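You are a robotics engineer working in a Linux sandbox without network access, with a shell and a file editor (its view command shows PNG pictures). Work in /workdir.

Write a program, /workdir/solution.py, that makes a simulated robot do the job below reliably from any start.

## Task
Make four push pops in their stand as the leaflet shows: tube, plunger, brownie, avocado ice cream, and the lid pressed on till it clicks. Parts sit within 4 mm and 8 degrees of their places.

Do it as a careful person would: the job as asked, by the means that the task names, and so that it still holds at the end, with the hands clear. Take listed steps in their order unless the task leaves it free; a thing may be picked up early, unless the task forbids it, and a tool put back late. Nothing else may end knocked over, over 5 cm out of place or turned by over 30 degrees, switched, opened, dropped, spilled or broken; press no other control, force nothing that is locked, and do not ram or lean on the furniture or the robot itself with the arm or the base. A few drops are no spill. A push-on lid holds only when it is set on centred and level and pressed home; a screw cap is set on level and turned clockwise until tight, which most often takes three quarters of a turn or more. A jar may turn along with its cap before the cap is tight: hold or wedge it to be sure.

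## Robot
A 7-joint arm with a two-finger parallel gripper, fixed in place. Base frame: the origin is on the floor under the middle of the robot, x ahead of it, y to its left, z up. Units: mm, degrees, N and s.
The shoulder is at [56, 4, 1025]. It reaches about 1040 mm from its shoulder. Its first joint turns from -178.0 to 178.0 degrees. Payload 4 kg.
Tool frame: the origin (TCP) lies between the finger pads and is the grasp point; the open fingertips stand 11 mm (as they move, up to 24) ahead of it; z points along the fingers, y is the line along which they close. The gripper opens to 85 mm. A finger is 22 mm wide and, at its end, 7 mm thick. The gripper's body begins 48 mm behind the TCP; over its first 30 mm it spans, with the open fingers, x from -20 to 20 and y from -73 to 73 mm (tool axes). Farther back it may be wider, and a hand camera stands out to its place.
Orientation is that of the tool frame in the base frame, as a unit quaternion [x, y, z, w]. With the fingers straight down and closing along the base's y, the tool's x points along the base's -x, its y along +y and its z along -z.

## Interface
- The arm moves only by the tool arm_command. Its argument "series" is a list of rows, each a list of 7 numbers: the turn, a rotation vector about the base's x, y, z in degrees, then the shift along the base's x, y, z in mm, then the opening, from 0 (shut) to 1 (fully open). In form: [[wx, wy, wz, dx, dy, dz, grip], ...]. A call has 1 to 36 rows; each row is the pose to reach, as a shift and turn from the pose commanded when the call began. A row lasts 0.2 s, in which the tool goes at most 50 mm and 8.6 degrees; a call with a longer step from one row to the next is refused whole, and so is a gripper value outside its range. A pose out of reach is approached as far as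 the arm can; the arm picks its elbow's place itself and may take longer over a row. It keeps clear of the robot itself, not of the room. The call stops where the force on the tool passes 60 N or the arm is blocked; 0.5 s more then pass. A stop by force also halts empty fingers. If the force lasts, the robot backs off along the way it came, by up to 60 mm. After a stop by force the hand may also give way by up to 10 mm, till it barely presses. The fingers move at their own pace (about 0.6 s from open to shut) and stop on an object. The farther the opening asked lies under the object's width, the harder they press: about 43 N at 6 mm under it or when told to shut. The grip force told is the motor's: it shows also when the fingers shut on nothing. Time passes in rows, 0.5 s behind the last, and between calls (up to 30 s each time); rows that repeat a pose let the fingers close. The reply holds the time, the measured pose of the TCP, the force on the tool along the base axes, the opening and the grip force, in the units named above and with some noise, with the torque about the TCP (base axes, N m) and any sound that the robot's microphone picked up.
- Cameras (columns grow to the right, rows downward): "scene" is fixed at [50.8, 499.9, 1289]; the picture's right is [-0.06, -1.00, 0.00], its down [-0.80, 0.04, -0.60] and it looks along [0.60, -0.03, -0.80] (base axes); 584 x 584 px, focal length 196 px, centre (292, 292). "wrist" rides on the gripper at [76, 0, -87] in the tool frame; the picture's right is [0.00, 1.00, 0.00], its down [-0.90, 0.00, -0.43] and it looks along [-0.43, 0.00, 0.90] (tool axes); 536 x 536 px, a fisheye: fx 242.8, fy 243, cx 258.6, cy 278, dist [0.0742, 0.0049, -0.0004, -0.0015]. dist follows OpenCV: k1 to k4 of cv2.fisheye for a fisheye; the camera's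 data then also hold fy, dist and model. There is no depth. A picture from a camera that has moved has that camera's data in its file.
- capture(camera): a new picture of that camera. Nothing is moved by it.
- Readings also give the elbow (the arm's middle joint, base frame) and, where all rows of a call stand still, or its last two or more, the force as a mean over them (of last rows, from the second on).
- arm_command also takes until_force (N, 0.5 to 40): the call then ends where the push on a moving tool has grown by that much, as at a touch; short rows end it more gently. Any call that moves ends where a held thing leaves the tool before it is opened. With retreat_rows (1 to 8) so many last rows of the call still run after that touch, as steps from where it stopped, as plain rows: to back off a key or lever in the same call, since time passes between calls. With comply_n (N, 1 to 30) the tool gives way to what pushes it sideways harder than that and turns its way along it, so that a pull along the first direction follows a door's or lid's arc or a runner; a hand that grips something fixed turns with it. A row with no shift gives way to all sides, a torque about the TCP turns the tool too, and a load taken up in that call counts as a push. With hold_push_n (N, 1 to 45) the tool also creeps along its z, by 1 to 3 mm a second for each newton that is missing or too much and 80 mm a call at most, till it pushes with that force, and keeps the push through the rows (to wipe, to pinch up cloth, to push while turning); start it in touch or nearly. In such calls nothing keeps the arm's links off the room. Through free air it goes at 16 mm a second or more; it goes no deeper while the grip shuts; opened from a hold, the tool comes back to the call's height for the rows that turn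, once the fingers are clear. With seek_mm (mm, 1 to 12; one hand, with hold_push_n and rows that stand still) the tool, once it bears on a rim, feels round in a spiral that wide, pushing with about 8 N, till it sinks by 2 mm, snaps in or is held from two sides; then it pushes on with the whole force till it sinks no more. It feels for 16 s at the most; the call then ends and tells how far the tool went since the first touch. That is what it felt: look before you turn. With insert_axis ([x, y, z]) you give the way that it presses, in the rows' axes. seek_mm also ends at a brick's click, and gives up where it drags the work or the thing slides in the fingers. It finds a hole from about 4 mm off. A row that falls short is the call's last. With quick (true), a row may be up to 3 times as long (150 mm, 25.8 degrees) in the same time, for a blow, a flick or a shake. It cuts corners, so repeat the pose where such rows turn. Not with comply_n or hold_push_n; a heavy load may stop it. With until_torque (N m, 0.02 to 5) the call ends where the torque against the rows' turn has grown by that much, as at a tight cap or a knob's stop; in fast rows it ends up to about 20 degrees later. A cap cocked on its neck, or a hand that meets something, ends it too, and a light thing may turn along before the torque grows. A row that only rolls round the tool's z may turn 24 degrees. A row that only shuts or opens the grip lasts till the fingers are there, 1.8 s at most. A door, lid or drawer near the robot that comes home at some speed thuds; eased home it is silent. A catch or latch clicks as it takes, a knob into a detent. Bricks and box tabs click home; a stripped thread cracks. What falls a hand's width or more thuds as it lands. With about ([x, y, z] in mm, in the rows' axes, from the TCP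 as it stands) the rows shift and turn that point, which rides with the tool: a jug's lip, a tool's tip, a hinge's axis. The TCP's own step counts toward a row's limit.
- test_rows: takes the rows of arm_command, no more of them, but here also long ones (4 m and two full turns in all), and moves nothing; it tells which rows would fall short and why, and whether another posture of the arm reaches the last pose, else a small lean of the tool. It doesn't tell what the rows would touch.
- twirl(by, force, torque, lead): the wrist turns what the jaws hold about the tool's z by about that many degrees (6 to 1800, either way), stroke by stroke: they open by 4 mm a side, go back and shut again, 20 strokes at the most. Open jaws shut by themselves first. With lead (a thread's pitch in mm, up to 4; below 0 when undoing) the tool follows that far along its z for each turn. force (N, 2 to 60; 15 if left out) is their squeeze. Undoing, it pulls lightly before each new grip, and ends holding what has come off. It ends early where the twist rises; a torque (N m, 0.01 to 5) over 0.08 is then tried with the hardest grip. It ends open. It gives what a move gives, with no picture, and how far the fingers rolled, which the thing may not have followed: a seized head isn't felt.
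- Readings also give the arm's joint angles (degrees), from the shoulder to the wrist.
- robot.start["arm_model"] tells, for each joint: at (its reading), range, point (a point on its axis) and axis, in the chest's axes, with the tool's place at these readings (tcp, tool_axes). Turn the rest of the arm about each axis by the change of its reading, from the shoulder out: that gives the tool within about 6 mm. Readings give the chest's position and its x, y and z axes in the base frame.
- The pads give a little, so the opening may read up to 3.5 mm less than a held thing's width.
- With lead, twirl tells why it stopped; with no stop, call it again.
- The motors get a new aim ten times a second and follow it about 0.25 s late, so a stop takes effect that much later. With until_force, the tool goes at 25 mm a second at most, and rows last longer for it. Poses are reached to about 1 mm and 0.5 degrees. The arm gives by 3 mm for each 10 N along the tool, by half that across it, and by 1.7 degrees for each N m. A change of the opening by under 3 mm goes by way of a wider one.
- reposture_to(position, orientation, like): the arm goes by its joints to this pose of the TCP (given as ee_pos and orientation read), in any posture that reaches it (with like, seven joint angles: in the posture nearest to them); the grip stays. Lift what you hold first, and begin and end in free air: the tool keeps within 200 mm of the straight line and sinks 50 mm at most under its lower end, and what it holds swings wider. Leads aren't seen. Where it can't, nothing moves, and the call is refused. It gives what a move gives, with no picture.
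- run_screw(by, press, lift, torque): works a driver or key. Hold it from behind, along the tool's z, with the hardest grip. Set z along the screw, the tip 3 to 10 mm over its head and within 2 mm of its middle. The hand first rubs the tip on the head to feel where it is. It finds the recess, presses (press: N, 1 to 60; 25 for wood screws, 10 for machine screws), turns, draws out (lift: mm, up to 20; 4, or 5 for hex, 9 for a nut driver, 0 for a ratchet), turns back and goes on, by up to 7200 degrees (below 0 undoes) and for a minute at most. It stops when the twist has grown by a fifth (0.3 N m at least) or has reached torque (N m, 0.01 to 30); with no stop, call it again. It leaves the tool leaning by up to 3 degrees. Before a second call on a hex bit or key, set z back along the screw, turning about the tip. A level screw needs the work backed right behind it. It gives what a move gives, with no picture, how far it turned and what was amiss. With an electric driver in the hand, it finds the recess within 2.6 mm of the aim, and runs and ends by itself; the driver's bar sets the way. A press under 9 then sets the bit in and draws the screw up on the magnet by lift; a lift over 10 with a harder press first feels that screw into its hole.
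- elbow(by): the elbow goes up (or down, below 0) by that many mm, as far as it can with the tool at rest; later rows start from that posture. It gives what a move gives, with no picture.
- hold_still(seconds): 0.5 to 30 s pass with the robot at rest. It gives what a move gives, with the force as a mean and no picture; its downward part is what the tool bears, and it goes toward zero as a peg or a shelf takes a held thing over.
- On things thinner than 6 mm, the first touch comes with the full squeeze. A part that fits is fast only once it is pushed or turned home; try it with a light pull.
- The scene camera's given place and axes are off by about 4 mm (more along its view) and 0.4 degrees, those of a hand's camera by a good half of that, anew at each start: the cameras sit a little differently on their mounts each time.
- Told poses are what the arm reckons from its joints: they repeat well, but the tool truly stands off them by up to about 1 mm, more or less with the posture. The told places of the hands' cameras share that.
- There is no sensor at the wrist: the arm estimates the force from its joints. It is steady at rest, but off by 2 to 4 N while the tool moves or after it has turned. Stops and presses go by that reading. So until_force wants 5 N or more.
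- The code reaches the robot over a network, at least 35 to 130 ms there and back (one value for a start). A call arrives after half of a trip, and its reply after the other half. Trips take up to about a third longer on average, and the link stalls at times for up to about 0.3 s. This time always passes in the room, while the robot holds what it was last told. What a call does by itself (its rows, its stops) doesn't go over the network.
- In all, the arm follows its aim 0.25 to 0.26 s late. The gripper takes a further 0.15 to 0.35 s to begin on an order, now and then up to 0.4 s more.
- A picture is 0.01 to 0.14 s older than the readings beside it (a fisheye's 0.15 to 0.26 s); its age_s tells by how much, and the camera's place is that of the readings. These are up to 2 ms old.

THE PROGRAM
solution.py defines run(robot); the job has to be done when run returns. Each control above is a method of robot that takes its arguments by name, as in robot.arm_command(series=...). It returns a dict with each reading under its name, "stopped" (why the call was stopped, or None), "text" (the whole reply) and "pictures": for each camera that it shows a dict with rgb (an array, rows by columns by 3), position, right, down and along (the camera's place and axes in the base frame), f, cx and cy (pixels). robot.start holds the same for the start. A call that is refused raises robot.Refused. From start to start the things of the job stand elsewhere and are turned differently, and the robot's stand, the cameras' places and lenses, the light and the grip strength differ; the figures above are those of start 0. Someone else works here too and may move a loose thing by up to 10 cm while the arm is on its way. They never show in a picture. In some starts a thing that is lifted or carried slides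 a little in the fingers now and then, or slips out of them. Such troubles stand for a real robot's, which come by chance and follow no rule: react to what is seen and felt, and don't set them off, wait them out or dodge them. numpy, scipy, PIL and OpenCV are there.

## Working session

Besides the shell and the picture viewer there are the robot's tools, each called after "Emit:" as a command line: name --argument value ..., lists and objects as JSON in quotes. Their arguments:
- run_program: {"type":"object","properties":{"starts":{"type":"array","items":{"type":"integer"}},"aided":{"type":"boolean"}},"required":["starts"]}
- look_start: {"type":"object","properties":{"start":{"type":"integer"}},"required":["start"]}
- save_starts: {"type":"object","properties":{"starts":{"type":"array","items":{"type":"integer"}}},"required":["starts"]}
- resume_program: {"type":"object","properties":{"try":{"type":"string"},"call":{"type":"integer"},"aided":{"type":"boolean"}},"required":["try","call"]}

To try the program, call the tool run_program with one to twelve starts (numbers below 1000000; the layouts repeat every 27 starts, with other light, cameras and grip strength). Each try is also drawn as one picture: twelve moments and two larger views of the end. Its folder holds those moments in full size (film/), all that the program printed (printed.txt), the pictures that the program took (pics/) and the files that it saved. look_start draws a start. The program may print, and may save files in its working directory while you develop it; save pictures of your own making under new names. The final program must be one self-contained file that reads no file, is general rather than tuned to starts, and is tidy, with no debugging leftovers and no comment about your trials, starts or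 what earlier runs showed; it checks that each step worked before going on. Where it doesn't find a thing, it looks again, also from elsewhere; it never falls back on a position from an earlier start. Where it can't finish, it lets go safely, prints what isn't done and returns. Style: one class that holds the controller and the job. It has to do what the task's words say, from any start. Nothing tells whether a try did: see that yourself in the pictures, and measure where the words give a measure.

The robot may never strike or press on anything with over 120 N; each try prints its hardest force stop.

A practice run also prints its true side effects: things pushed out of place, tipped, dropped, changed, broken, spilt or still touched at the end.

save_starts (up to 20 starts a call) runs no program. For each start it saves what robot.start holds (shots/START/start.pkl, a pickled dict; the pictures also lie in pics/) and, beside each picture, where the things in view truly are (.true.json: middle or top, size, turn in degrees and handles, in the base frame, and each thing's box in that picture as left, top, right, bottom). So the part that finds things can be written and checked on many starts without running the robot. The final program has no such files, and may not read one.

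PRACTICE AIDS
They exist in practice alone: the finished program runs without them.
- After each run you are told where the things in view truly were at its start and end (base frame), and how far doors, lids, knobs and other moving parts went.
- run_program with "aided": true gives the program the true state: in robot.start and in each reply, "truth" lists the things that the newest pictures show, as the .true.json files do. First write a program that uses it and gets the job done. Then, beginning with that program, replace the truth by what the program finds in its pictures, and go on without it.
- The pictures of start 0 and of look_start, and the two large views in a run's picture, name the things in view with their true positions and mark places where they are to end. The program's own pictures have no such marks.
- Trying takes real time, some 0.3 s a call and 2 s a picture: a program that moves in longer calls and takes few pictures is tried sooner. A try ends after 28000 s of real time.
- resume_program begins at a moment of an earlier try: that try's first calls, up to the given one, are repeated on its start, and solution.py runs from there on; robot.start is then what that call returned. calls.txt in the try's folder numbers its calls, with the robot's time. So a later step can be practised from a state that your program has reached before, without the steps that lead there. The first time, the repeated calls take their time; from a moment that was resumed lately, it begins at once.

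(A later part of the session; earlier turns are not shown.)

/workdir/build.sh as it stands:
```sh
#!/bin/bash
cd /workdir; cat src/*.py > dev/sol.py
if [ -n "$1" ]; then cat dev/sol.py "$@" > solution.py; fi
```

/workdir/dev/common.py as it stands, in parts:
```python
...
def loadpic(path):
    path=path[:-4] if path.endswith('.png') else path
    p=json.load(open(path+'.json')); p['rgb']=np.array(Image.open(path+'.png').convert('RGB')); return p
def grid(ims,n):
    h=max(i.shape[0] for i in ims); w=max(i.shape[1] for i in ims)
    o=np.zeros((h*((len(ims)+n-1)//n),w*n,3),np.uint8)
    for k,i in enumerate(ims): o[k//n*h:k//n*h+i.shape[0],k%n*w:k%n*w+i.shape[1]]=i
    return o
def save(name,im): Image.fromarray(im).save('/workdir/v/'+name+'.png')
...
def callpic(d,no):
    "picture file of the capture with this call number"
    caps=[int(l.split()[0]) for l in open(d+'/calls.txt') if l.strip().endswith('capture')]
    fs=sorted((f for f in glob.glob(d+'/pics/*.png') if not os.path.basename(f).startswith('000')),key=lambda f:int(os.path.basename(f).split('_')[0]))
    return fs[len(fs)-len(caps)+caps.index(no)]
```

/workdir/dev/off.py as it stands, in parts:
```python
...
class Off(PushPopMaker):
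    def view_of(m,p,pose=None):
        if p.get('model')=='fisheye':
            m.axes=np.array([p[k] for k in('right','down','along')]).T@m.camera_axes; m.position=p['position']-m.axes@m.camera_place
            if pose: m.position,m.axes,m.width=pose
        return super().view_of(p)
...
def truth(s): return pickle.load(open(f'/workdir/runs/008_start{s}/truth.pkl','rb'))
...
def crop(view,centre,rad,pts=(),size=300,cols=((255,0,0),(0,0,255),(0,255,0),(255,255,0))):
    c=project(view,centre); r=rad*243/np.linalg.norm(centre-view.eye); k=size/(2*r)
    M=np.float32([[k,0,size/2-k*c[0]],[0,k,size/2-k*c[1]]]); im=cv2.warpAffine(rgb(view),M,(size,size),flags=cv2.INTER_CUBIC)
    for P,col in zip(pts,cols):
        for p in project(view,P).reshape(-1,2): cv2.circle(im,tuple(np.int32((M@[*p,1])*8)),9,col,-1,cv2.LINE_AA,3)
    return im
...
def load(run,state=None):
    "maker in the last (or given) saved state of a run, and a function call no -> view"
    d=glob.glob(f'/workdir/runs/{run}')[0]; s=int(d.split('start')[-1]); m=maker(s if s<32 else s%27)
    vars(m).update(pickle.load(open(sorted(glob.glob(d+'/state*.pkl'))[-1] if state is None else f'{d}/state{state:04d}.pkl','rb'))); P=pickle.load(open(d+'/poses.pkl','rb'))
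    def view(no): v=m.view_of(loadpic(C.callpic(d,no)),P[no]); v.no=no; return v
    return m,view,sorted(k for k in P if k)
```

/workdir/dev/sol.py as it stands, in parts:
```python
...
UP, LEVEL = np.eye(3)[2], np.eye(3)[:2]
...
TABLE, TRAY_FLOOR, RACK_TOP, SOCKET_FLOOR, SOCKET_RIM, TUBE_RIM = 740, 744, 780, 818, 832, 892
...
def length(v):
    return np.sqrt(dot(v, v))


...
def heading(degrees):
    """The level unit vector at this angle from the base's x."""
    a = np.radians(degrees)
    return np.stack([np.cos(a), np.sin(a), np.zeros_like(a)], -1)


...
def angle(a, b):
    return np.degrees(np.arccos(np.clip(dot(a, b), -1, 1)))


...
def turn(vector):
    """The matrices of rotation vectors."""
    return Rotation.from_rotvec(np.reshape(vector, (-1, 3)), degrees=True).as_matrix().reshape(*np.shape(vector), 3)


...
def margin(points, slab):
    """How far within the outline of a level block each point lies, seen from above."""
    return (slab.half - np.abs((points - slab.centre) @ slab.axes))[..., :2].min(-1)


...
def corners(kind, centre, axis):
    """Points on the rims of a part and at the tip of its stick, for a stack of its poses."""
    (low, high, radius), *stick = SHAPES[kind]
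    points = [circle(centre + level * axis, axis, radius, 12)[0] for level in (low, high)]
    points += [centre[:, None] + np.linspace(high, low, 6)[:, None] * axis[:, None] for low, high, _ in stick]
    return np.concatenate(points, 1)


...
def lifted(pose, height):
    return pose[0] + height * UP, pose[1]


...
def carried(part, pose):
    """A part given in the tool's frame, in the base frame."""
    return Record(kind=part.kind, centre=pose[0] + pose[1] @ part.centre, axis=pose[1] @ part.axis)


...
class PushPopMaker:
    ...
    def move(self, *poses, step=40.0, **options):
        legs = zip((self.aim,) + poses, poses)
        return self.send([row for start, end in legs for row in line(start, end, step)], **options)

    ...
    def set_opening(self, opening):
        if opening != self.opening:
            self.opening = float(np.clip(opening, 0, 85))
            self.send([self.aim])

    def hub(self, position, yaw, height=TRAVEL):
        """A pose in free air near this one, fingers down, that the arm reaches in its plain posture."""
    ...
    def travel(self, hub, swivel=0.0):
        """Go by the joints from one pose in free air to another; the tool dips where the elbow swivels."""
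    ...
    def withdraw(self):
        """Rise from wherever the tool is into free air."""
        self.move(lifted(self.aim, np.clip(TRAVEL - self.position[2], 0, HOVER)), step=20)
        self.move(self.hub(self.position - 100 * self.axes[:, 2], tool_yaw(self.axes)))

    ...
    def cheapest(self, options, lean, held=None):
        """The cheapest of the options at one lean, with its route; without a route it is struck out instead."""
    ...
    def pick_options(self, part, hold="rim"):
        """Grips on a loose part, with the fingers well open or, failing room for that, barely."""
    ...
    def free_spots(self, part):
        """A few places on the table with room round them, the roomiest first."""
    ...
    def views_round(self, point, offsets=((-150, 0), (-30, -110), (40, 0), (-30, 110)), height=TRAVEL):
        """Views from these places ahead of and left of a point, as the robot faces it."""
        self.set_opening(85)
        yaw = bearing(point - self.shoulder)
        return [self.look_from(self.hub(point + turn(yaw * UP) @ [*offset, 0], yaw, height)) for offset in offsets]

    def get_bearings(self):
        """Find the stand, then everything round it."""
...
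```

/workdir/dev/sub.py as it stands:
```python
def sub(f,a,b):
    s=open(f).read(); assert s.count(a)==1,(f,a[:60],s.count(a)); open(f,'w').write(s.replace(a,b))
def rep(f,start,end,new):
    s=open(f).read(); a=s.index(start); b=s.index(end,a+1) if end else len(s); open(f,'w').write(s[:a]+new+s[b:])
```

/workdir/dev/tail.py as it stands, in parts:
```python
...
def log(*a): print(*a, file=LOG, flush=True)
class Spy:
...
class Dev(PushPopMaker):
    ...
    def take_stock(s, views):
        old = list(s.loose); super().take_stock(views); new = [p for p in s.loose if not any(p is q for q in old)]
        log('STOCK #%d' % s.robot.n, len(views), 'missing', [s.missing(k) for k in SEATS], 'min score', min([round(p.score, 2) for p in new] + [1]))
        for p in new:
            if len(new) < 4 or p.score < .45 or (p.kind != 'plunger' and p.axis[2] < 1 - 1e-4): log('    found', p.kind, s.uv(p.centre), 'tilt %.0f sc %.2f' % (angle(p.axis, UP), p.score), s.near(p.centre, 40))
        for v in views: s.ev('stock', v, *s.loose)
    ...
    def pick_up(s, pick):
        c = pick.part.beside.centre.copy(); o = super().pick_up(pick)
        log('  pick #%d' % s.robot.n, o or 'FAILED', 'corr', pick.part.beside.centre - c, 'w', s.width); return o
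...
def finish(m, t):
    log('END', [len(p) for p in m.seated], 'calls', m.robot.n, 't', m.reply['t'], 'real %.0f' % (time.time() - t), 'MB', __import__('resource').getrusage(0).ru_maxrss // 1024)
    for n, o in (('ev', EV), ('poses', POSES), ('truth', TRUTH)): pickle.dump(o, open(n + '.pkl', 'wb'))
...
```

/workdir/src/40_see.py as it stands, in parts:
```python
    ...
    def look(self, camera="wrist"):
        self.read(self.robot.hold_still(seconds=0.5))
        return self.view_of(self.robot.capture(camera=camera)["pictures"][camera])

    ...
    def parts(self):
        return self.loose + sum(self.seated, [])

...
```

```bash
cd /workdir; for s in 23 24 25 26; do echo "== $s"; grep -E "DROP|found|left the|END|Trace|STUCK|lower.*FAILED|NONE" runs/018_start$s/log.txt | grep -v "sc 0\.[23]" | sed 's/stopped.*measured one//; s/  */ /g' | cut -c1-125 | uniq | head -42; done
```

```text
== 23
 DROP #230 plunger at [ -64. -112.] -> [-54. -88. 761.]/88
 found plunger [ -76.1 -110.4 761.4] tilt 88 sc 0.55 p[ 22.1 22.4 761. ]/88
 found plunger [129.1 190.3 761.7] tilt 75 sc 0.64 p[ 2. 30. 752.]/74
 found plunger [122.9 71. 761.7] tilt 75 sc 0.63 p[ 1. 29.4 752. ]/74
 DROP #416 plunger at [-46. -4.] -> [-86. -16. 752.]/74
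 found plunger [-68.6 8.8 761.4] tilt 75 sc 0.62 p[-17.6 -24.9 752. ]/74
 found plunger [122.5 70.2 761.7] tilt 74 sc 0.63 p[ 0.4 30.2 752. ]/74
 DROP #555 brownie at [-15. -84.] -> [-91. -19. 763.]/69
 found brownie [-91.6 -18.9 763. ] tilt 70 sc 0.62 b[ 0.4 -0.1 763. ]/69
 DROP #588 brownie at [ -82. -201.] -> [ -88. -197. 756.]/16
 found brownie [ -88.8 -196.3 756. ] tilt 15 sc 0.72 b[ 0.8 -0.8 756. ]/16
 DROP #621 brownie at [-34. -21.] -> [ -98. -120. 751.]/0 [-96. 7. 761.]/90
 found brownie [ -97.8 -119.7 751. ] tilt 0 sc 0.62 b[ -0.1 -0.2 751. ]/0
 DROP #654 brownie at [-11. -24.] -> [-96. 7. 761.]/90 [-91. -39. 761.]/136
 found brownie [-96.5 7.4 761.6] tilt 85 sc 0.54 b[ 0.9 -0.3 761. ]/90
PLAN #669 NONE 23s
 found brownie [-91.6 -38.9 757.7] tilt 21 sc 0.57 b[ 0.9 -0.1 761. ]/136
 found brownie [-95.8 7.1 760.7] tilt 89 sc 0.67 b[ 0.3 0. 761. ]/90
PLAN #705 NONE 16s
 found brownie [-90.8 -38.9 762.2] tilt 46 sc 0.63 b[ 0.1 -0.1 761. ]/136
 found brownie [-96. 7.4 760.7] tilt 90 sc 0.67 b[ 0.4 -0.2 761. ]/90
PLAN #741 NONE 18s
 found brownie [-90.9 -38.5 762.2] tilt 46 sc 0.63 b[ 0.1 -0.5 761. ]/136
 found brownie [-96. 7.6 760.7] tilt 90 sc 0.67 b[ 0.4 -0.5 761. ]/90
 DROP #832 lid at [ 79. 265.] -> 
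 found lid [ 79.5 266.2 745.5] tilt 0 sc 0.75 
END [5, 2, 2, 2] calls 884 t 1366.6 real 1621 MB 349
== 24
 DROP #97 tube at [-47. 147.] -> [-152. 203. 765.]/90
 found tube [-153. 202.8 765.1] tilt 90 sc 0.52 t[ 0.8 0. 765. ]/90
 #206 REFUSED reposture_to it found no way there; nothing moved
 found tube [-153. 202.6 765.1] tilt 90 sc 0.55 t[ 0.2 0.8 765. ]/90
 DROP #263 tube at [-58. 218.] -> [-26. 206. 765.]/90
 found tube [-26.4 206.3 765.1] tilt 90 sc 0.52 t[ 0.8 0. 765. ]/90
 found tube [129.8 191. 777. ] tilt 0 sc 0.69 
 seat #357 tube 2 STUCK [ -0.1 -0.2 852. ] tilt 0 sc 0.58 t[ -0. 0.1 855. ]/180
 seat #397 tube 2 STUCK [ -0.2 -0.1 852.3] tilt 1 sc 0.57 t[ -0. 0.1 855. ]/180
 seat #439 tube 2 STUCK [ -0. -0.1 853.1] tilt 1 sc 0.57 t[ 1.4 0.1 855. ]/180
 DROP #530 plunger at [-138. 40.] -> [-57. 109. 760.]/59
 found plunger [187.4 532.5 766.2] tilt 110 sc 0.45 
 found plunger [242.1 522.3 763.2] tilt 107 sc 0.45 
 found plunger [239.1 523. 767. ] tilt 101 sc 0.40 
 found plunger [126.5 181.5 761.7] tilt 73 sc 0.66 p[ 23.3 -20.3 752. ]/74
 found plunger [-129.6 211.9 761.5] tilt 73 sc 0.64 p[ 7.9 -29.6 752. ]/74
 #949 reposture_to ['heard: thud, thud, thud, thud', ''] z 1005.6 F [1.1, 1.9, -1.7] w 31.1
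PLAN #1048 NONE 0s
PLAN #1132 NONE 0s
PLAN #1228 NONE 0s
 DROP #1399 ice cream at [101. -46.] -> [101. -46. 755.]/0
 found ice cream [100.4 -45.9 755. ] tilt 0 sc 0.74 a[ 0.7 -0.1 755. ]/0
 DROP #1619 lid at [ 5. 202.] -> 
 found lid [ 5.5 202.7 745.5] tilt 0 sc 0.75 
END [5, 1, 1, 5] calls 1754 t 2348.7 real 2852 MB 371
== 25
 DROP #125 tube at [-124. 218.] -> [-124. 218. 777.]/0
 found tube [-123.6 217.9 777. ] tilt 0 sc 0.68 t[ 0.1 0.4 777. ]/0
 DROP #344 plunger at [-120. -151.] -> [-98. 312. 13.]/74
 found plunger [206.5 536.4 756.6] tilt 103 sc 0.42 
PLAN #455 NONE 0s
PLAN #539 NONE 0s
PLAN #623 NONE 0s
 DROP #1007 lid at [-56. 230.] -> 
 found lid [-55.1 231.4 745.5] tilt 0 sc 0.76 
END [5, 5, 1, 5] calls 1158 t 1601.7 real 1931 MB 366
== 26
 DROP #57 tube at [-22. -66.] -> [-79. -79. 765.]/90
 found tube [-78.2 -78.6 764.9] tilt 90 sc 0.49 t[ -0.9 -0.7 765. ]/90
PLAN #176 NONE 7s
 found tube [-78.3 -77.8 765.2] tilt 91 sc 0.52 t[ -0.8 -1.5 765. ]/90
 found tube [-77.9 -78.7 765.6] tilt 90 sc 0.48 t[ -1.3 -0.6 765. ]/90
PLAN #224 NONE 7s
 found tube [-78.2 -78.1 765.1] tilt 90 sc 0.42 t[ -1. -1.2 765. ]/90
PLAN #308 NONE 7s
 found tube [-78.1 -78.1 765.3] tilt 91 sc 0.42 t[ -1. -1.2 765. ]/90
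 seat #356 tube 0 STUCK [ 9.3 31.9 774.6] tilt 90 sc 0.45 t[ -0.7 -1.5 855. ]/0
 found plunger [ 31. 232.3 761.6] tilt 74 sc 0.67 p[ 28.1 -9.9 752. ]/74
 DROP #542 brownie at [ -2. -233.] -> [ -3. -232. 755.]/0
 found brownie [ -1.1 -231.8 755. ] tilt 0 sc 0.73 b[ -1.8 -0.4 755. ]/0
 DROP #683 ice cream at [-118. -254.] -> [-118. -254. 759.]/0
 found ice cream [-116.9 -253.5 759. ] tilt 0 sc 0.75 a[ -1.4 -0.4 759. ]/0
 DROP #716 ice cream at [ -73. -116.] -> [ -83. -131. 761.]/90
 found ice cream [ -81.5 -130.7 760.6] tilt 90 sc 0.67 a[ -1.3 -0.3 761. ]/90
 lower #864 FAILED [ 0.6 -0.2 19.1] [-0.4, 0.6, -2.1]
 found lid [ 81.6 245.7 745.5] tilt 0 sc 0.75 
 lower #911 FAILED [ 0.3 0.8 19.2] [0.5, 0.5, -0.2]
 found lid [ 82.1 241.3 745.5] tilt 0 sc 0.75 
 DROP #950 lid at [ 67. 218.] -> 
 found lid [ 67.6 218.5 745.5] tilt 0 sc 0.75 
 DROP #1057 lid at [ 0. 265.] -> 
 found lid [ 1.9 265.1 745.5] tilt 0 sc 0.75 
END [5, 5, 0, 5] calls 1112 t 1573.1 real 1881 MB 358
```

```bash
cd /workdir; for s in 9 11 17 18; do echo "== $s"; grep -E "DROP|found|left the|END|Trace|STUCK|lower.*FAILED|NONE" runs/018_start$s/log.txt | grep -vE "sc 0\.[23]|REFUSED|found plunger .* sc 0.6|found.* 5[0-9][0-9]\.. " | sed 's/stopped.*measured one//; s/  */ /g; s/PLAN #[0-9]* NONE.*/NONE/' | cut -c1-125 | uniq | head -30; done
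```

```text
== 9
 DROP #197 plunger at [-138. -231.] -> [-130. -338. 757.]/74
 found plunger [-159.9 -339.5 765.5] tilt 74 sc 0.51 p[ 29.4 1.5 757. ]/74
 DROP #268 plunger at [-73. -10.] -> [-91. -18. 753.]/74
 DROP #415 plunger at [-88. 131.] -> [-217. 197. 753.]/74
 seat #529 plunger 2 STUCK [ -0.6 -0.2 889.8] tilt 11 sc 0.71 t[ -1.2 -0.5 855. ]/0 p[ 3.8 0.2 858. ]/10
 DROP #849 ice cream at [-28. -52.] -> [-108. -18. 765.]/57
 found ice cream [-107.1 -18. 765.6] tilt 54 sc 0.68 a[ -0.9 -0.4 765. ]/57
 DROP #882 ice cream at [ 42. -251.] -> 
 found ice cream [ 35.9 -249.2 759. ] tilt 0 sc 0.75 
 DROP #952 ice cream at [-139. -297.] -> [-142. -276. 759.]/0
 found ice cream [-141.3 -276.9 759. ] tilt 0 sc 0.75 a[ -1.3 0.4 759. ]/0
 DROP #1096 lid at [ 1. 65.] -> 
 found lid [163.3 277.2 745.5] tilt 0 sc 0.75 
 found lid [-96.4 314.5 745.5] tilt 0 sc 0.75 
 seat #1183 lid 2 STUCK [ 3. 38. 859.3] tilt 93 sc 0.45 b[ -0.5 0.2 844. ]/0 t[ -1.2 -0.5 855. ]/0 p[ -0.5 0.2 797. ]/0
 DROP #1203 lid at [ 2. 193.] -> 
 found lid [ 6.9 185.8 751.4] tilt 12 sc 0.72 
 DROP #1238 lid at [-86. 285.] -> 
 found lid [-229.6 407.2 745.5] tilt 0 sc 0.68 
 lower #1299 FAILED [ 0. 0.3 14. ] [-0.6, -0.9, 0.8]
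 found lid [-129.5 252.4 752.5] tilt 180 sc 0.62 
NONE
 found lid [-129.9 251.5 752.5] tilt 180 sc 0.56 
NONE
 found lid [-129.4 251.4 752.5] tilt 180 sc 0.54 
NONE
 found lid [-60.6 244.5 768.6] tilt 89 sc 0.53 t[ 25.4 17.8 766. ]/87 a[ 12. 8.7 766. ]/87
END [5, 4, 5, 5] calls 1499 t 2222.1 real 2558 MB 352
== 11
 DROP #197 plunger at [-139. -179.] -> [-226. -303. 13.]/74
 DROP #386 plunger at [110. 210.] -> [-297. -260. 13.]/74 [226. 440. 753.]/74
 found plunger [245. 415.2 761.7] tilt 75 sc 0.56 p[-19.5 24. 753. ]/74
 found plunger [-236.5 48.4 757.4] tilt 137 sc 0.42 
 found plunger [109.1 436.5 761.6] tilt 86 sc 0.40 
 found plunger [245.3 415.4 761.5] tilt 70 sc 0.48 p[-19.8 23.7 753. ]/74
 found plunger [102.3 443. 761.8] tilt 84 sc 0.42 
 DROP #685 plunger at [ -2. 257.] -> [-297. -260. 13.]/74 [-129. 348. 776.]/180
NONE
 found plunger [107.3 439.5 761.7] tilt 82 sc 0.41 
NONE
 DROP #1102 brownie at [11. 88.] -> [138. 13. 759.]/149
 found brownie [137.5 11.8 756.2] tilt 17 sc 0.68 b[ 0. 0.9 759. ]/149
 found brownie [138. 11.4 757.2] tilt 21 sc 0.68 b[ -0.5 1.2 759. ]/149
 lower #1376 FAILED [ 0.3 -0.4 19.7] [0.2, 0.8, -0.8]
 found lid [-162.7 233.1 745.5] tilt 0 sc 0.75 
 found brownie [138.3 11.9 754.5] tilt 10 sc 0.66 b[ -0.8 0.8 759. ]/149
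END [5, 1, 1, 5] calls 1528 t 2140.6 real 2514 MB 367
== 17
 found plunger [-213.5 441.1 761.7] tilt 73 sc 0.59 p[ 0.5 -30.2 753. ]/74
 DROP #102 tube at [ 59. 207.] -> [ 59. 206. 777.]/0
 found tube [ 58.3 206.5 777. ] tilt 0 sc 0.69 t[ 0.3 -0.6 777. ]/0
 DROP #135 tube at [ 32. 274.] -> [ 33. 274. 777.]/0
 found tube [ 32.7 273.6 777. ] tilt 0 sc 0.68 t[ 0.4 0.2 777. ]/0
 DROP #201 tube at [ 58. 206.] -> [ 58. 207. 777.]/0
 found tube [ 58. 205.9 777. ] tilt 0 sc 0.68 t[ -0.1 0.7 777. ]/0
 DROP #340 plunger at [-139. -143.] -> [-144. -271. 774.]/105
 found plunger [-118.1 -257.5 765.6] tilt 106 sc 0.52 b[-24.8 -22.4 755. ]/0 p[-26.2 -13.9 774. ]/105
 DROP #373 plunger at [-87. 175.] -> [-95. -10. 776.]/180
 DROP #485 plunger at [ -92. -182.] -> [-192. -296. 755.]/77
 found plunger [-216.2 -314.3 761.8] tilt 75 sc 0.53 p[ 23.8 18.8 755. ]/77
NONE
 DROP #588 plunger at [-79. 0.] -> [ 310. -368. 36.]/180
 found plunger [103.1 437. 761.8] tilt 77 sc 0.43 
 found plunger [100. 441.4 761.8] tilt 77 sc 0.44 
 found plunger [ 99.1 439.3 770.3] tilt 76 sc 0.42 
NONE
 found brownie [ 86. -67. 751.] tilt 0 sc 0.75 b[ 0.1 -0.7 751. ]/0
 DROP #1079 brownie at [ 35. -56.] -> [ 64. -66. 759.]/31
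 found brownie [ 63.7 -65.9 758.3] tilt 25 sc 0.68 b[ 0.6 0.2 759. ]/31
 found brownie [ 63.8 -65.5 759.9] tilt 32 sc 0.72 b[ 0.5 -0.2 759. ]/31
 DROP #1196 brownie at [-32. 35.] -> [-110. -23. 751.]/0
 found brownie [-109.7 -22.8 751. ] tilt 0 sc 0.69 b[ 0. -0.4 751. ]/0
 found brownie [ 64. -65.6 759.9] tilt 32 sc 0.72 b[ 0.3 -0. 759. ]/31
END [5, 5, 1, 5] calls 1593 t 2364.6 real 2646 MB 366
== 18
 DROP #57 tube at [ 15. -26.] -> [-10. -50. 854.]/63
 seat #156 tube 3 STUCK [ 8.1 10.5 776.5] tilt 96 sc 0.45 
 lower #208 FAILED [ 5.1 2.4 49.6] [-2.2, -0.3, -1.6]
 found tube [ 69.7 288.6 777. ] tilt 0 sc 0.70 t[ -0.1 0.2 777. ]/0
 lower #248 FAILED [ 5.5 4.6 49.6] [-1.1, 1.2, -1.8]
 found tube [ 68.4 257.9 777. ] tilt 0 sc 0.72 t[ -0.1 0.8 777. ]/0
 DROP #287 tube at [ 68. 258.] -> [ 68. 259. 777.]/0 [ -8. -48. 853.]/71
 found tube [ 68.5 258.7 777. ] tilt 0 sc 0.73 t[ -0.2 0. 777. ]/0
 DROP #320 tube at [ 23. 113.] -> [-16. 118. 854.]/59 [ -8. -48. 853.]/71
 seat #395 tube 1 STUCK [ 9.5 13.3 775.6] tilt 90 sc 0.47 t[ -8.4 -10.2 853. ]/71
 seat #419 tube 3 STUCK [ 2.5 3.5 855.9] tilt 6 sc 0.45 t[-16.4 3.7 854. ]/59
 seat #501 tube 1 STUCK [ 9.7 -6.6 774.4] tilt 91 sc 0.45 t[ -8.4 -10.2 853. ]/71
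 seat #525 tube 3 STUCK [ 4. 2. 855.6] tilt 6 sc 0.44 t[-16.4 3.7 854. ]/59
 found tube [-179.3 -65.7 821.6] tilt 45 sc 0.43 
 found tube [-94.9 141.8 782.2] tilt 52 sc 0.48 
 found tube [-83.8 46.7 787.5] tilt 54 sc 0.47 
 found tube [-214.1 -94.3 776.8] tilt 144 sc 0.41 p[ 2.9 -4.8 770. ]/36
 seat #650 tube 2 STUCK [ 9.6 -7.3 773.9] tilt 92 sc 0.44 
 seat #662 tube 3 STUCK [ 8.2 11.2 774.5] tilt 96 sc 0.48 t[-16.4 3.7 854. ]/59
 lower #681 FAILED [ 6.6 0.1 45. ] [-2.5, 0.8, -1.1]
 found tube [ 15.3 327. 765.3] tilt 91 sc 0.52 t[ -0.6 0.4 765. ]/90
NONE
 seat #797 tube 1 STUCK [ 9.7 8.5 774.7] tilt 91 sc 0.47 t[ -7.4 -10.2 853. ]/71
 seat #821 tube 3 STUCK [ 8.3 -34.9 774.6] tilt 96 sc 0.45 t[-13.3 0.7 853. ]/70
NONE
 seat #905 tube 3 STUCK [ 8.3 -12.9 774.7] tilt 96 sc 0.46 t[-13.3 0.7 853. ]/70
NONE
 seat #989 tube 3 STUCK [-13.6 1.2 851.9] tilt 70 sc 0.49 t[-13.3 0.7 853. ]/70
 seat #1152 tube 3 STUCK [ 8.1 4.4 775. ] tilt 95 sc 0.47 t[-13.3 0.7 853. ]/70
 DROP #1170 plunger at [-16. 260.] -> [-100. 3575. 20.]/70
```

```bash
cd /workdir; cat > dev/exp6.py <<'E'

def run(robot):
    m = Dev(Spy(robot)); t = time.time(); dice = np.random.default_rng(1)
    try:
        m.get_bearings()
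        for i in range(18):
            kind = 'plunger'; best = None
            for part in [p for p in m.loose if p.kind == kind]:
                for hold in ('rim', 'stick'):
                    o = m.pick_options(part, hold)[0]; lean = np.argmin(o.cost.min(1))
                    if o.cost.min() < 1.5 and best is None: best = m.cheapest(o, lean)
            if best is None: break
            if not m.pick_up(best): continue
            spot = max(m.free_spots(m.held), key=lambda s: margin(s, m.table)); hub = m.hub(spot, m.stand.yaw + dice.uniform(0, 180)); m.travel(hub)
            pose = (hub[0], turn(dice.uniform(0, 30) * heading(dice.uniform(0, 360))) @ hub[1]); p = carried(m.held, pose)
            h = (40, 80, 160)[i % 3]
            m.move(pose, lifted(pose, TABLE + h - corners(kind, p.centre[None], p.axis[None])[..., 2].min()))
            p = carried(m.held, m.aim); m.set_opening(best.width + 12); m.held = None; m.withdraw(); m.look()
            new = [np.array(t_['centre']) for t_ in m.robot.truth if t_['name'] == 'plunger' and all(np.linalg.norm(t_['centre'] - q.centre + 32 * q.axis) > 8 for q in m.parts() if q.kind == kind)]
            new.sort(key=lambda c: length(c - p.centre))
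            log('FALL', h, 'tilt %.0f' % angle(p.axis, UP), [round(length((c - p.centre + 32 * p.axis)[:2])) for c in new[:1]])
            if new and new[0][2] > 700: m.take_stock(m.views_round(new[0], [(-100, -50), (-30, 80)]))
    except Exception: log(traceback.format_exc()); print('CRASH')
    finish(m, t)
E
./build.sh dev/tail.py dev/exp6.py; grep -B6 -E "lower #(864|911) " runs/018_start26/log.txt | cut -c1-230 | sed 's/the force on the tool.*got//'; sed -n '/DROP #263/,/PLAN #5/p' runs/018_start24/log.txt | grep -E "PLAN|seat|sit #[1-9]|found" | cut -c1-150
```

```text
  held #859  [-0.1 -0.  -0.1] lean 0.0 [0.74, 0.77, 0.8] z 906.3 b[ -1.5  -0.6 844. ]/0 t[ -1.5  -0.6 855. ]/0 p[ -1.5  -0.6 797. ]/0
    shift #859 [ 0.8 -0.2  0.3]
  centre [-0.6  0.2  4. ] 1 [-0.1  0.1  0.3]
  #861 arm_command ["stopped in row 8: "] z 907.9 F [-0.8, -0.9, 2.1] w 55.5
  held #864 SLID [ 0.3 -0.  -1.2] lean 11.8 [0.81, 0.78, 0.93] z 906.4 b[ -1.9  -0.  844. ]/0 t[ -1.9  -0.  855. ]/0 p[ -1.9  -0.  797. ]/0
    shift #864 [ 0.5 -0.4  0.3]
  lower #864 FAILED [ 0.6 -0.2 19.1] [-0.4, 0.6, -2.1]
--
  held #906  [-0.1  0.1  0. ] lean 0.2 [0.74, 0.74, 0.93] z 906.4 t[ -1.8  -0.6 855. ]/0 a[ -1.8  -2.  870. ]/0 p[ -1.   -1.3 797. ]/0 b[ -1.    0.1 844. ]/0
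    shift #906 [0.8 0.3 0.4]
  centre [-0.3  0.   4. ] 1 [-0.2 -0.1  0.8]
  #908 arm_command ["stopped in row 8: "] z 907.0 F [-0.7, -1.9, 2.4] w 55.5
  held #911 SLID [ 0.1 -0.2 -0.2] lean 12.1 [0.79, 0.78, 0.93] z 905.6 t[ -1.   -0.7 855. ]/0 a[ -2.4  -2.1 870. ]/0 p[ -1.   -0.7 797. ]/0 b[ -1.   -0.7 844. ]/0
    shift #911 [0.4 0.1 0.3]
  lower #911 FAILED [ 0.3  0.8 19.2] [0.5, 0.5, -0.2]
    found tube [-26.4 206.3 765.1] tilt 90 sc 0.52 t[  0.8   0.  765. ]/90
PLAN #278 tube [-26.4 206.3 765.1] -> [130.  190.  778.5] cost 0.9 lean 65.0 w 50+14 tilt 26 7s
    found tube [129.8 191.  777. ] tilt 0 sc 0.69 
PLAN #318 tube [129.8 191.  777. ] -> 2 cost 0.0 lean -0.0 w 50+14 tilt 0 1s
  sit #351 tube [-2.3 -0.3] e 0.46 c 1.32
  seat #357 tube 2 STUCK [ -0.1  -0.2 852. ] tilt 0 sc 0.58 t[ -0.    0.1 855. ]/180
PLAN #357 tube [ -0.1  37.8 852. ] -> 2 cost 0.0 lean -0.0 w 50+14 tilt 0 0s
  sit #391 tube [-2.8 -0.8] e 0.43 c 1.33
  seat #397 tube 2 STUCK [ -0.2  -0.1 852.3] tilt 1 sc 0.57 t[ -0.    0.1 855. ]/180
PLAN #397 tube [ -0.2  37.9 852.3] -> 2 cost 0.0 lean 0.0 w 50+14 tilt 1 0s
  sit #433 tube [-1.2 -0.1] e 0.49 c 1.29
  seat #439 tube 2 STUCK [ -0.   -0.1 853.1] tilt 1 sc 0.57 t[  1.4   0.1 855. ]/180
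PLAN #439 tube [ -0.   37.9 853.1] -> 2 cost 0.0 lean 0.0 w 50+14 tilt 1 0s
  sit #479 tube [-0.5 -0.5] e 0.50 c 1.33
  seat #479 tube 2 ok t[  0.7  -0.6 855. ]/180
PLAN #479 plunger [-155.  -109.7  811.8] -> 0 cost 0.0 lean -0.0 w 43+14 tilt 0 2s
  sit #512 plunger [ 0.4 -0.3] e 0.74 c 1.07
  seat #512 plunger 0 ok t[  0.7   0.1 855. ]/0 p[  0.7   0.1 797. ]/0
PLAN #512 plunger [-182.    -3.1  796.2] -> 1 cost 0.3 lean 10.0 w 43+14 tilt 25 1s
```

Emit:
run_program --starts '[9,23]' --aided true

```text
start 9: the program ran to its end; ended at 368 s after 228 calls; force stops 0; side effects: none; picture: runs/019_start9/film.png
truly, at the start (base frame, mm): push pop stand middle [449.0, 378.0, 786.0], turned -45.0 degrees; push pop tube middle [139.0, 405.0, 777.0], turned 47.0 degrees; plunger middle [210.0, 311.0, 753.0], turned -148.0 degrees; brownie round middle [719.0, 185.0, 755.0], turned -147.0 degrees; avocado ice cream round middle [500.0, 80.0, 759.0], turned -97.0 degrees; push pop tube middle [215.0, 465.0, 777.0], turned -74.0 degrees; plunger middle [317.0, 366.0, 753.0], turned 68.0 degrees; brownie round middle [278.0, 238.0, 751.0], turned -72.0 degrees; avocado ice cream round middle [663.0, 106.0, 759.0], turned -139.0 degrees; push pop tube middle [276.0, 535.0, 777.0], turned -19.0 degrees; plunger middle [404.0, 143.0, 753.0], turned 90.0 degrees; brownie round middle [569.0, 138.0, 755.0], turned 87.0 degrees; avocado ice cream round middle [627.0, 1.0, 755.0], turned -113.0 degrees; push pop tube middle [330.0, 591.0, 777.0], turned -38.0 degrees; plunger middle [457.0, 230.0, 753.0], turned -137.0 degrees; brownie round middle [500.0, 485.0, 751.0], turned -6.0 degrees
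truly, at the end (base frame, mm): push pop stand middle [449.0, 378.0, 786.0], turned -45.0 degrees; push pop tube middle [139.0, 405.0, 777.0], turned 47.0 degrees; plunger middle [898.0, 281.0, 753.0], turned -83.0 degrees; brownie round middle [719.0, 185.0, 755.0], turned -147.0 degrees; avocado ice cream round middle [500.0, 80.0, 759.0], turned -97.0 degrees; push pop tube middle [215.0, 465.0, 777.0], turned -74.0 degrees; plunger middle [317.0, 366.0, 753.0], turned 68.0 degrees; brownie round middle [278.0, 238.0, 751.0], turned -72.0 degrees; avocado ice cream round middle [663.0, 106.0, 759.0], turned -139.0 degrees; push pop tube middle [276.0, 535.0, 777.0], turned -19.0 degrees; plunger middle [424.0, 534.0, 776.0], turned -110.0 degrees; brownie round middle [569.0, 138.0, 755.0], turned 87.0 degrees; avocado ice cream round middle [627.0, 1.0, 755.0], turned -113.0 degrees; push pop tube middle [330.0, 591.0, 777.0], turned -38.0 degrees; plunger middle [457.0, 230.0, 753.0], turned -137.0 degrees; brownie round middle [500.0, 485.0, 751.0], turned -6.0 degrees

start 23: the program ran to its end; ended at 1628 s after 1026 calls; force stops 0; side effects: none; picture: runs/019_start23/film.png
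truly, at the start (base frame, mm): push pop stand middle [420.0, -184.0, 786.0], turned -89.0 degrees; push pop tube middle [224.0, -4.0, 777.0], turned 45.0 degrees; plunger middle [226.0, -94.0, 752.0], turned -75.0 degrees; brownie round middle [266.0, -500.0, 755.0], turned -154.0 degrees; avocado ice cream round middle [613.0, -477.0, 755.0], turned 53.0 degrees; push pop tube middle [311.0, -5.0, 777.0], turned -33.0 degrees; plunger middle [261.0, -239.0, 776.0], turned 47.0 degrees; brownie round middle [353.0, -444.0, 755.0], turned -90.0 degrees; avocado ice cream round middle [335.0, -590.0, 755.0], turned 162.0 degrees; push pop tube middle [413.0, 35.0, 777.0], turned -80.0 degrees; plunger middle [520.0, -349.0, 752.0], turned -91.0 degrees; brownie round middle [525.0, -263.0, 751.0], turned -107.0 degrees; avocado ice cream round middle [242.0, -589.0, 755.0], turned -97.0 degrees; push pop tube middle [519.0, -8.0, 777.0], turned -100.0 degrees; plunger middle [326.0, -325.0, 753.0], turned -5.0 degrees; brownie round middle [501.0, -444.0, 755.0], turned -90.0 degrees
truly, at the end (base frame, mm): push pop stand middle [420.0, -184.0, 786.0], turned -89.0 degrees; push pop tube middle [224.0, -4.0, 777.0], turned 45.0 degrees; plunger middle [554.0, -108.0, 776.0], turned -58.0 degrees; brownie round middle [266.0, -500.0, 755.0], turned -154.0 degrees; avocado ice cream round middle [613.0, -477.0, 755.0], turned 53.0 degrees; push pop tube middle [311.0, -5.0, 777.0], turned -33.0 degrees; plunger middle [572.0, -234.0, 776.0], turned 54.0 degrees; brownie round middle [353.0, -444.0, 755.0], turned -90.0 degrees; avocado ice cream round middle [335.0, -590.0, 755.0], turned 162.0 degrees; push pop tube middle [413.0, 35.0, 777.0], turned -80.0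 degrees; plunger middle [447.0, -128.0, 761.0], turned 90.0 degrees; brownie round middle [525.0, -263.0, 751.0], turned -107.0 degrees; avocado ice cream round middle [242.0, -589.0, 755.0], turned -97.0 degrees; push pop tube middle [513.0, -8.0, 777.0], turned -101.0 degrees; plunger middle [698.0, 54.0, 753.0], turned 94.0 degrees; brownie round middle [501.0, -444.0, 755.0], turned -90.0 degrees
```

```bash
cd /workdir; grep -h -E "FALL|Error" runs/019*/log.txt | sort -k2,2n -k4,4n | tr '\n' ';'
```

```text
FALL 40 tilt 13 [179];FALL 40 tilt 32 [251];FALL 40 tilt 42 [20];FALL 40 tilt 155 [15];FALL 80 tilt 8 [62];FALL 80 tilt 57 [24];FALL 80 tilt 64 [159];FALL 80 tilt 76 [19];FALL 80 tilt 84 [24];FALL 80 tilt 100 [39];FALL 80 tilt 117 [134];FALL 160 tilt 77 [96];FALL 160 tilt 91 [126];FALL 160 tilt 109 [26];FALL 160 tilt 115 [43];FALL 160 tilt 175 [18];
```

```bash
cd /workdir; f() { sed 's/the force on the tool.*got//; s/[abp]\[[^]]*\]\/[0-9]*//g; s/  */ /g' | cut -c1-130; }; awk '/PLAN.* lid/{f=1} f' runs/018_start26/log.txt | grep -E "PLAN|held|shift|snap|lower|stopped|sit|seat" | head -52 | f; grep -E "mouth|seat.*ok" runs/018_start26/log.txt | f | paste - - | cut -c1-100
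```

```text
PLAN #838 lid [128.6 234. 745.5] -> 0 cost 0.0 lean -0.0 w 57+14 tilt 0 3s
 held #855 [-0.4 0.3 0.2] lean -0.1 [0.75, 0.77, 0.8] z 960.7 t[ 0. -0.6 855. ]/0 
 shift #855 [ 0.2 0.1 -0. ]
 held #859 [-0.1 -0. -0.1] lean 0.0 [0.74, 0.77, 0.8] z 906.3 t[ -1.5 -0.6 855. ]/0 
 shift #859 [ 0.8 -0.2 0.3]
 #861 arm_command ["stopped in row 8: "] z 907.9 F [-0.8, -0.9, 2.1] w 55.5
 held #864 SLID [ 0.3 -0. -1.2] lean 11.8 [0.81, 0.78, 0.93] z 906.4 t[ -1.9 -0. 855. ]/0 
 shift #864 [ 0.5 -0.4 0.3]
 lower #864 FAILED [ 0.6 -0.2 19.1] [-0.4, 0.6, -2.1]
PLAN #885 lid [ 81.6 245.7 745.5] -> 3 cost 0.0 lean -0.0 w 57+14 tilt 0 5s
 held #902 [-0.2 0.4 0. ] lean -0.1 [0.74, 0.74, 0.93] z 961.7 t[ -0.6 0.1 855. ]/0 
 shift #902 [ 0.7 -0.1 0.3]
 held #906 [-0.1 0.1 0. ] lean 0.2 [0.74, 0.74, 0.93] z 906.4 t[ -1.8 -0.6 855. ]/0 
 shift #906 [0.8 0.3 0.4]
 #908 arm_command ["stopped in row 8: "] z 907.0 F [-0.7, -1.9, 2.4] w 55.5
 held #911 SLID [ 0.1 -0.2 -0.2] lean 12.1 [0.79, 0.78, 0.93] z 905.6 t[ -1. -0.7 855. ]/0 
 shift #911 [0.4 0.1 0.3]
 lower #911 FAILED [ 0.3 0.8 19.2] [0.5, 0.5, -0.2]
PLAN #932 lid [ 82.1 241.3 745.5] -> 3 cost 0.0 lean -0.0 w 57+14 tilt 0 3s
PLAN #965 lid [ 67.6 218.5 745.5] -> 0 cost 0.0 lean -0.0 w 57+14 tilt 0 3s
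 held #982 [-0.3 0.3 0.2] lean -0.1 [0.78, 0.73, 0.93] z 960.7 t[ -1.3 -0.9 855. ]/0 
 shift #982 [-0.5 -0.4 0.3]
 held #986 [-0.1 0.1 0.1] lean 0.1 [0.78, 0.76, 0.93] z 907.0 t[ -0.7 -0.7 855. ]/0 
 shift #986 [0.3 0.1 0.3]
 #989 arm_command ['heard: snap'] z 904.6 F [0.0, -0.7, 9.7] w 56.8
 lower #989 True [1.2 0.1 0.3] [0.0, -0.7, 9.7]
 shift #996 [-0.1 -0.6 0.1]
 shift #999 [ 0.2 -0.6 0.1]
 sit #999 lid [-0.1 -0.3] e 0.78 c 0.92
 seat #999 lid 0 ok t[ -1.4 -0.8 855. ]/0 
PLAN #999 lid [-61.8 232.1 745.5] -> 1 cost 0.0 lean -0.0 w 57+14 tilt 0 3s
 held #1016 [-0.4 0.3 0.3] lean 0.0 [0.78, 0.78, 0.8] z 960.6 t[ -0.8 -1.1 855. ]/0
 shift #1016 [-0.3 -0. -0.1]
 held #1020 [ 0. -0. -0.] lean 0.0 [0.78, 0.76, 0.8] z 906.2 t[ -1.5 -0.8 855. ]/0
 shift #1020 [-0.1 -0.3 0.2]
 #1029 arm_command ['heard: snap'] z 904.4 F [-3.1, -2.0, 10.0] w 56.8
 lower #1029 True [-0.7 0.1 0.4] [-3.1, -2.0, 10.0]
 shift #1036 [-0. -0.1 0.2]
 shift #1039 [ 0.3 -0.1 0.1]
 sit #1039 lid [ 0.2 -0.7] e 0.80 c 0.87
 seat #1039 lid 1 ok t[ -0.6 -1.1 855. ]/0
PLAN #1039 lid [ 0.2 314.8 745.5] -> 3 cost 0.1 lean -0.0 w 57+14 tilt 0 2s
PLAN #1072 lid [ 1.9 265.1 745.5] -> 3 cost 0.1 lean -0.0 w 57+14 tilt 0 2s
 held #1089 [-0.4 0.3 0.2] lean 0.1 [0.77, 0.8, 0.93] z 961.8 t[ 0.5 -1.2 855. ]/0 
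 shift #1089 [-0.5 -0.2 0.1]
 held #1093 [-0. 0. 0.1] lean 0.0 [0.77, 0.8, 0.93] z 906.4 t[ 0.4 -1.1 855. ]/0 
 shift #1093 [-0.5 -0.1 0.2]
 #1102 arm_command ['heard: snap'] z 903.6 F [-2.2, -2.1, 9.3] w 56.4
 lower #1102 True [-0.1 0.5 0.4] [-2.2, -2.1, 9.3]
 shift #1109 [ 0. -0.6 0.1]
 shift #1112 [-0. -0.1 -0.1]
 sit #1112 lid [-0.3 -0.7] e 0.79 c 0.86
 sit #0 mouth [ 0.7 -0.4] e 0 c 0	 seat #106 tube 1 ok t[ -0.6 -1.1 855. ]/0
 sit #0 mouth [ 0.6 -0.5] e 0 c 0	 seat #143 tube 3 ok t[ -0.4 -1.8 855. ]/0
 sit #0 mouth [ 0.7 -0.7] e 0 c 0	 seat #176 tube 0 ok t[ -0.7 -1.5 855. ]/0
 sit #0 mouth [ 0.6 -0.5] e 0 c 0	 seat #399 plunger 0 ok t[ -0.7 -1.5 855. ]/0 
 sit #0 mouth [ 0.5 -0.3] e 0 c 0	 seat #440 plunger 1 ok t[ -0.6 -1.1 855. ]/0
 sit #0 mouth [ 0.1 -0.3] e 0 c 0	 seat #524 plunger 3 ok t[ -1.1 -1.1 855. ]/0 
 sit #0 mouth [-0.2 -1. ] e 0 c 0	 seat #591 brownie 1 ok t[ -1.3 -1.8 855. ]/0
 sit #0 mouth [-0. -0.5] e 0 c 0	 seat #628 brownie 3 ok t[ -1.1 -1.1 855. ]/0 
 sit #0 mouth [ 0.6 -0.3] e 0 c 0	 seat #665 brownie 0 ok t[ -0.7 -1.5 855. ]/0 
 sit #0 mouth [ 0.6 -0.6] e 0 c 0	 seat #765 ice cream 0 ok t[ -0.7 -1.5 855. ]/0 
 sit #0 mouth [ 0.1 -1.2] e 0 c 0	 seat #798 ice cream 1 ok t[ -1.3 -1.8 855. ]/0
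 sit #0 mouth [ 0.2 -0.3] e 0 c 0	 seat #838 ice cream 3 ok t[ -1.1 -1.1 855. ]/0 
 seat #999 lid 0 ok t[ -1.4 -0.8 855. ]/0 	 seat #1039 lid 1 ok t[ -0.6 -1.1 855. ]/0
 seat #1112 lid 3 ok t[ -1.1 -1.1 855. ]/0 	
```

```bash
cd /workdir/dev; export OMP_NUM_THREADS=1; cat > t43.py <<'E'
from off import *
ims=[]
for run,st,lo,hi,c in [('018_start24',278,264,278,(-26,206,765)),('018_start24',318,300,318,(130,191,777)),('018_start24',357,345,357,(0,38,865))]:
    m,view,nos=load(run,st); V=[view(n) for n in nos if lo<=n<=hi][-4:]
    ims+=[crop(v,m.spot(*c),65,[],250) for v in V]
save('a',grid(ims,4))
E
python t43.py
```

```text
Traceback (most recent call last):
  File "/workdir/dev/t43.py", line 4, in <module>
    m,view,nos=load(run,st); V=[view(n) for n in nos if lo<=n<=hi][-4:]
                                ~~~~^^^
  File "/workdir/dev/off.py", line 63, in view
    def view(no): v=m.view_of(loadpic(C.callpic(d,no)),P[no]); v.no=no; return v
                                      ~~~~~~~~~^^^^^^
  File "/workdir/dev/common.py", line 40, in callpic
    return fs[len(fs)-len(caps)+caps.index(no)]
                                ~~~~~~~~~~^^^^
ValueError: 269 is not in list
```

View /workdir/v/a.png

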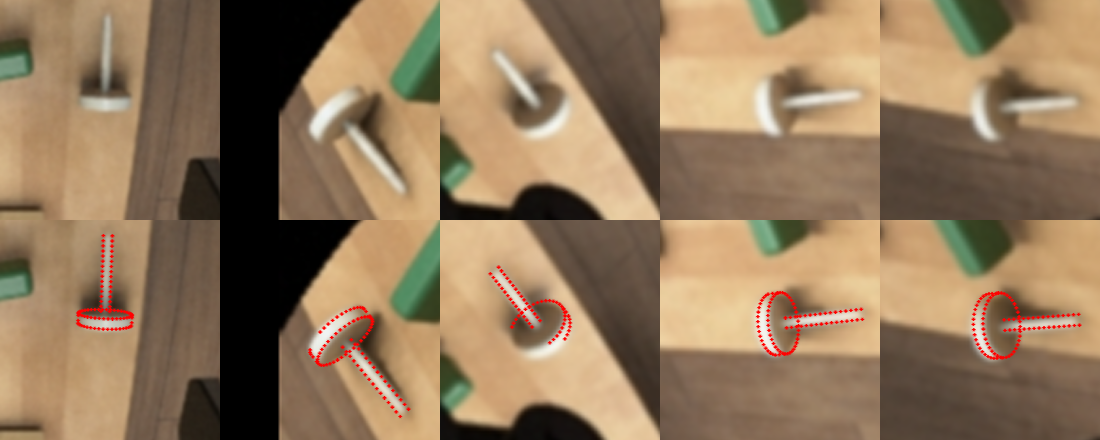

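```bash
cd /workdir/dev; export OMP_NUM_THREADS=1; python - <<'E'
from sub import *
sub('off.py',"    def view(no): v=m.view_of(loadpic(C.callpic(d,no)),P[no]); v.no=no; return v\n","""    K=sorted(k for k in P if k); F=sorted(glob.glob(d+'/pics/*wrist.png'),key=lambda f:int(f.split('/')[-1].split('_')[0]))[-len(K):]
    m.T=pickle.load(open(d+'/truth.pkl','rb')); m.uv=lambda p:((p-m.stand.centre)@turn(m.stand.yaw*UP)).round(0)
    def view(no): v=m.view_of(loadpic(F[K.index(no)]),P[no]); v.no=no; return v
""")
E
python t43.py; python -c "
import pickle;T=pickle.load(open('/workdir/runs/018_start24/truth.pkl','rb'));print([t for t in T[278] if 'tube' in t['name'] and t['tilt']>50])"
```

```text
[{'name': 'push pop tube', 'centre': [214.0, 506.0, 765.0], 'size': [50.0, 50.0, 74.0], 'yaw': 164.0, 'tilt': 90, 'foot_top_z': [735.0, 794.0]}]
```

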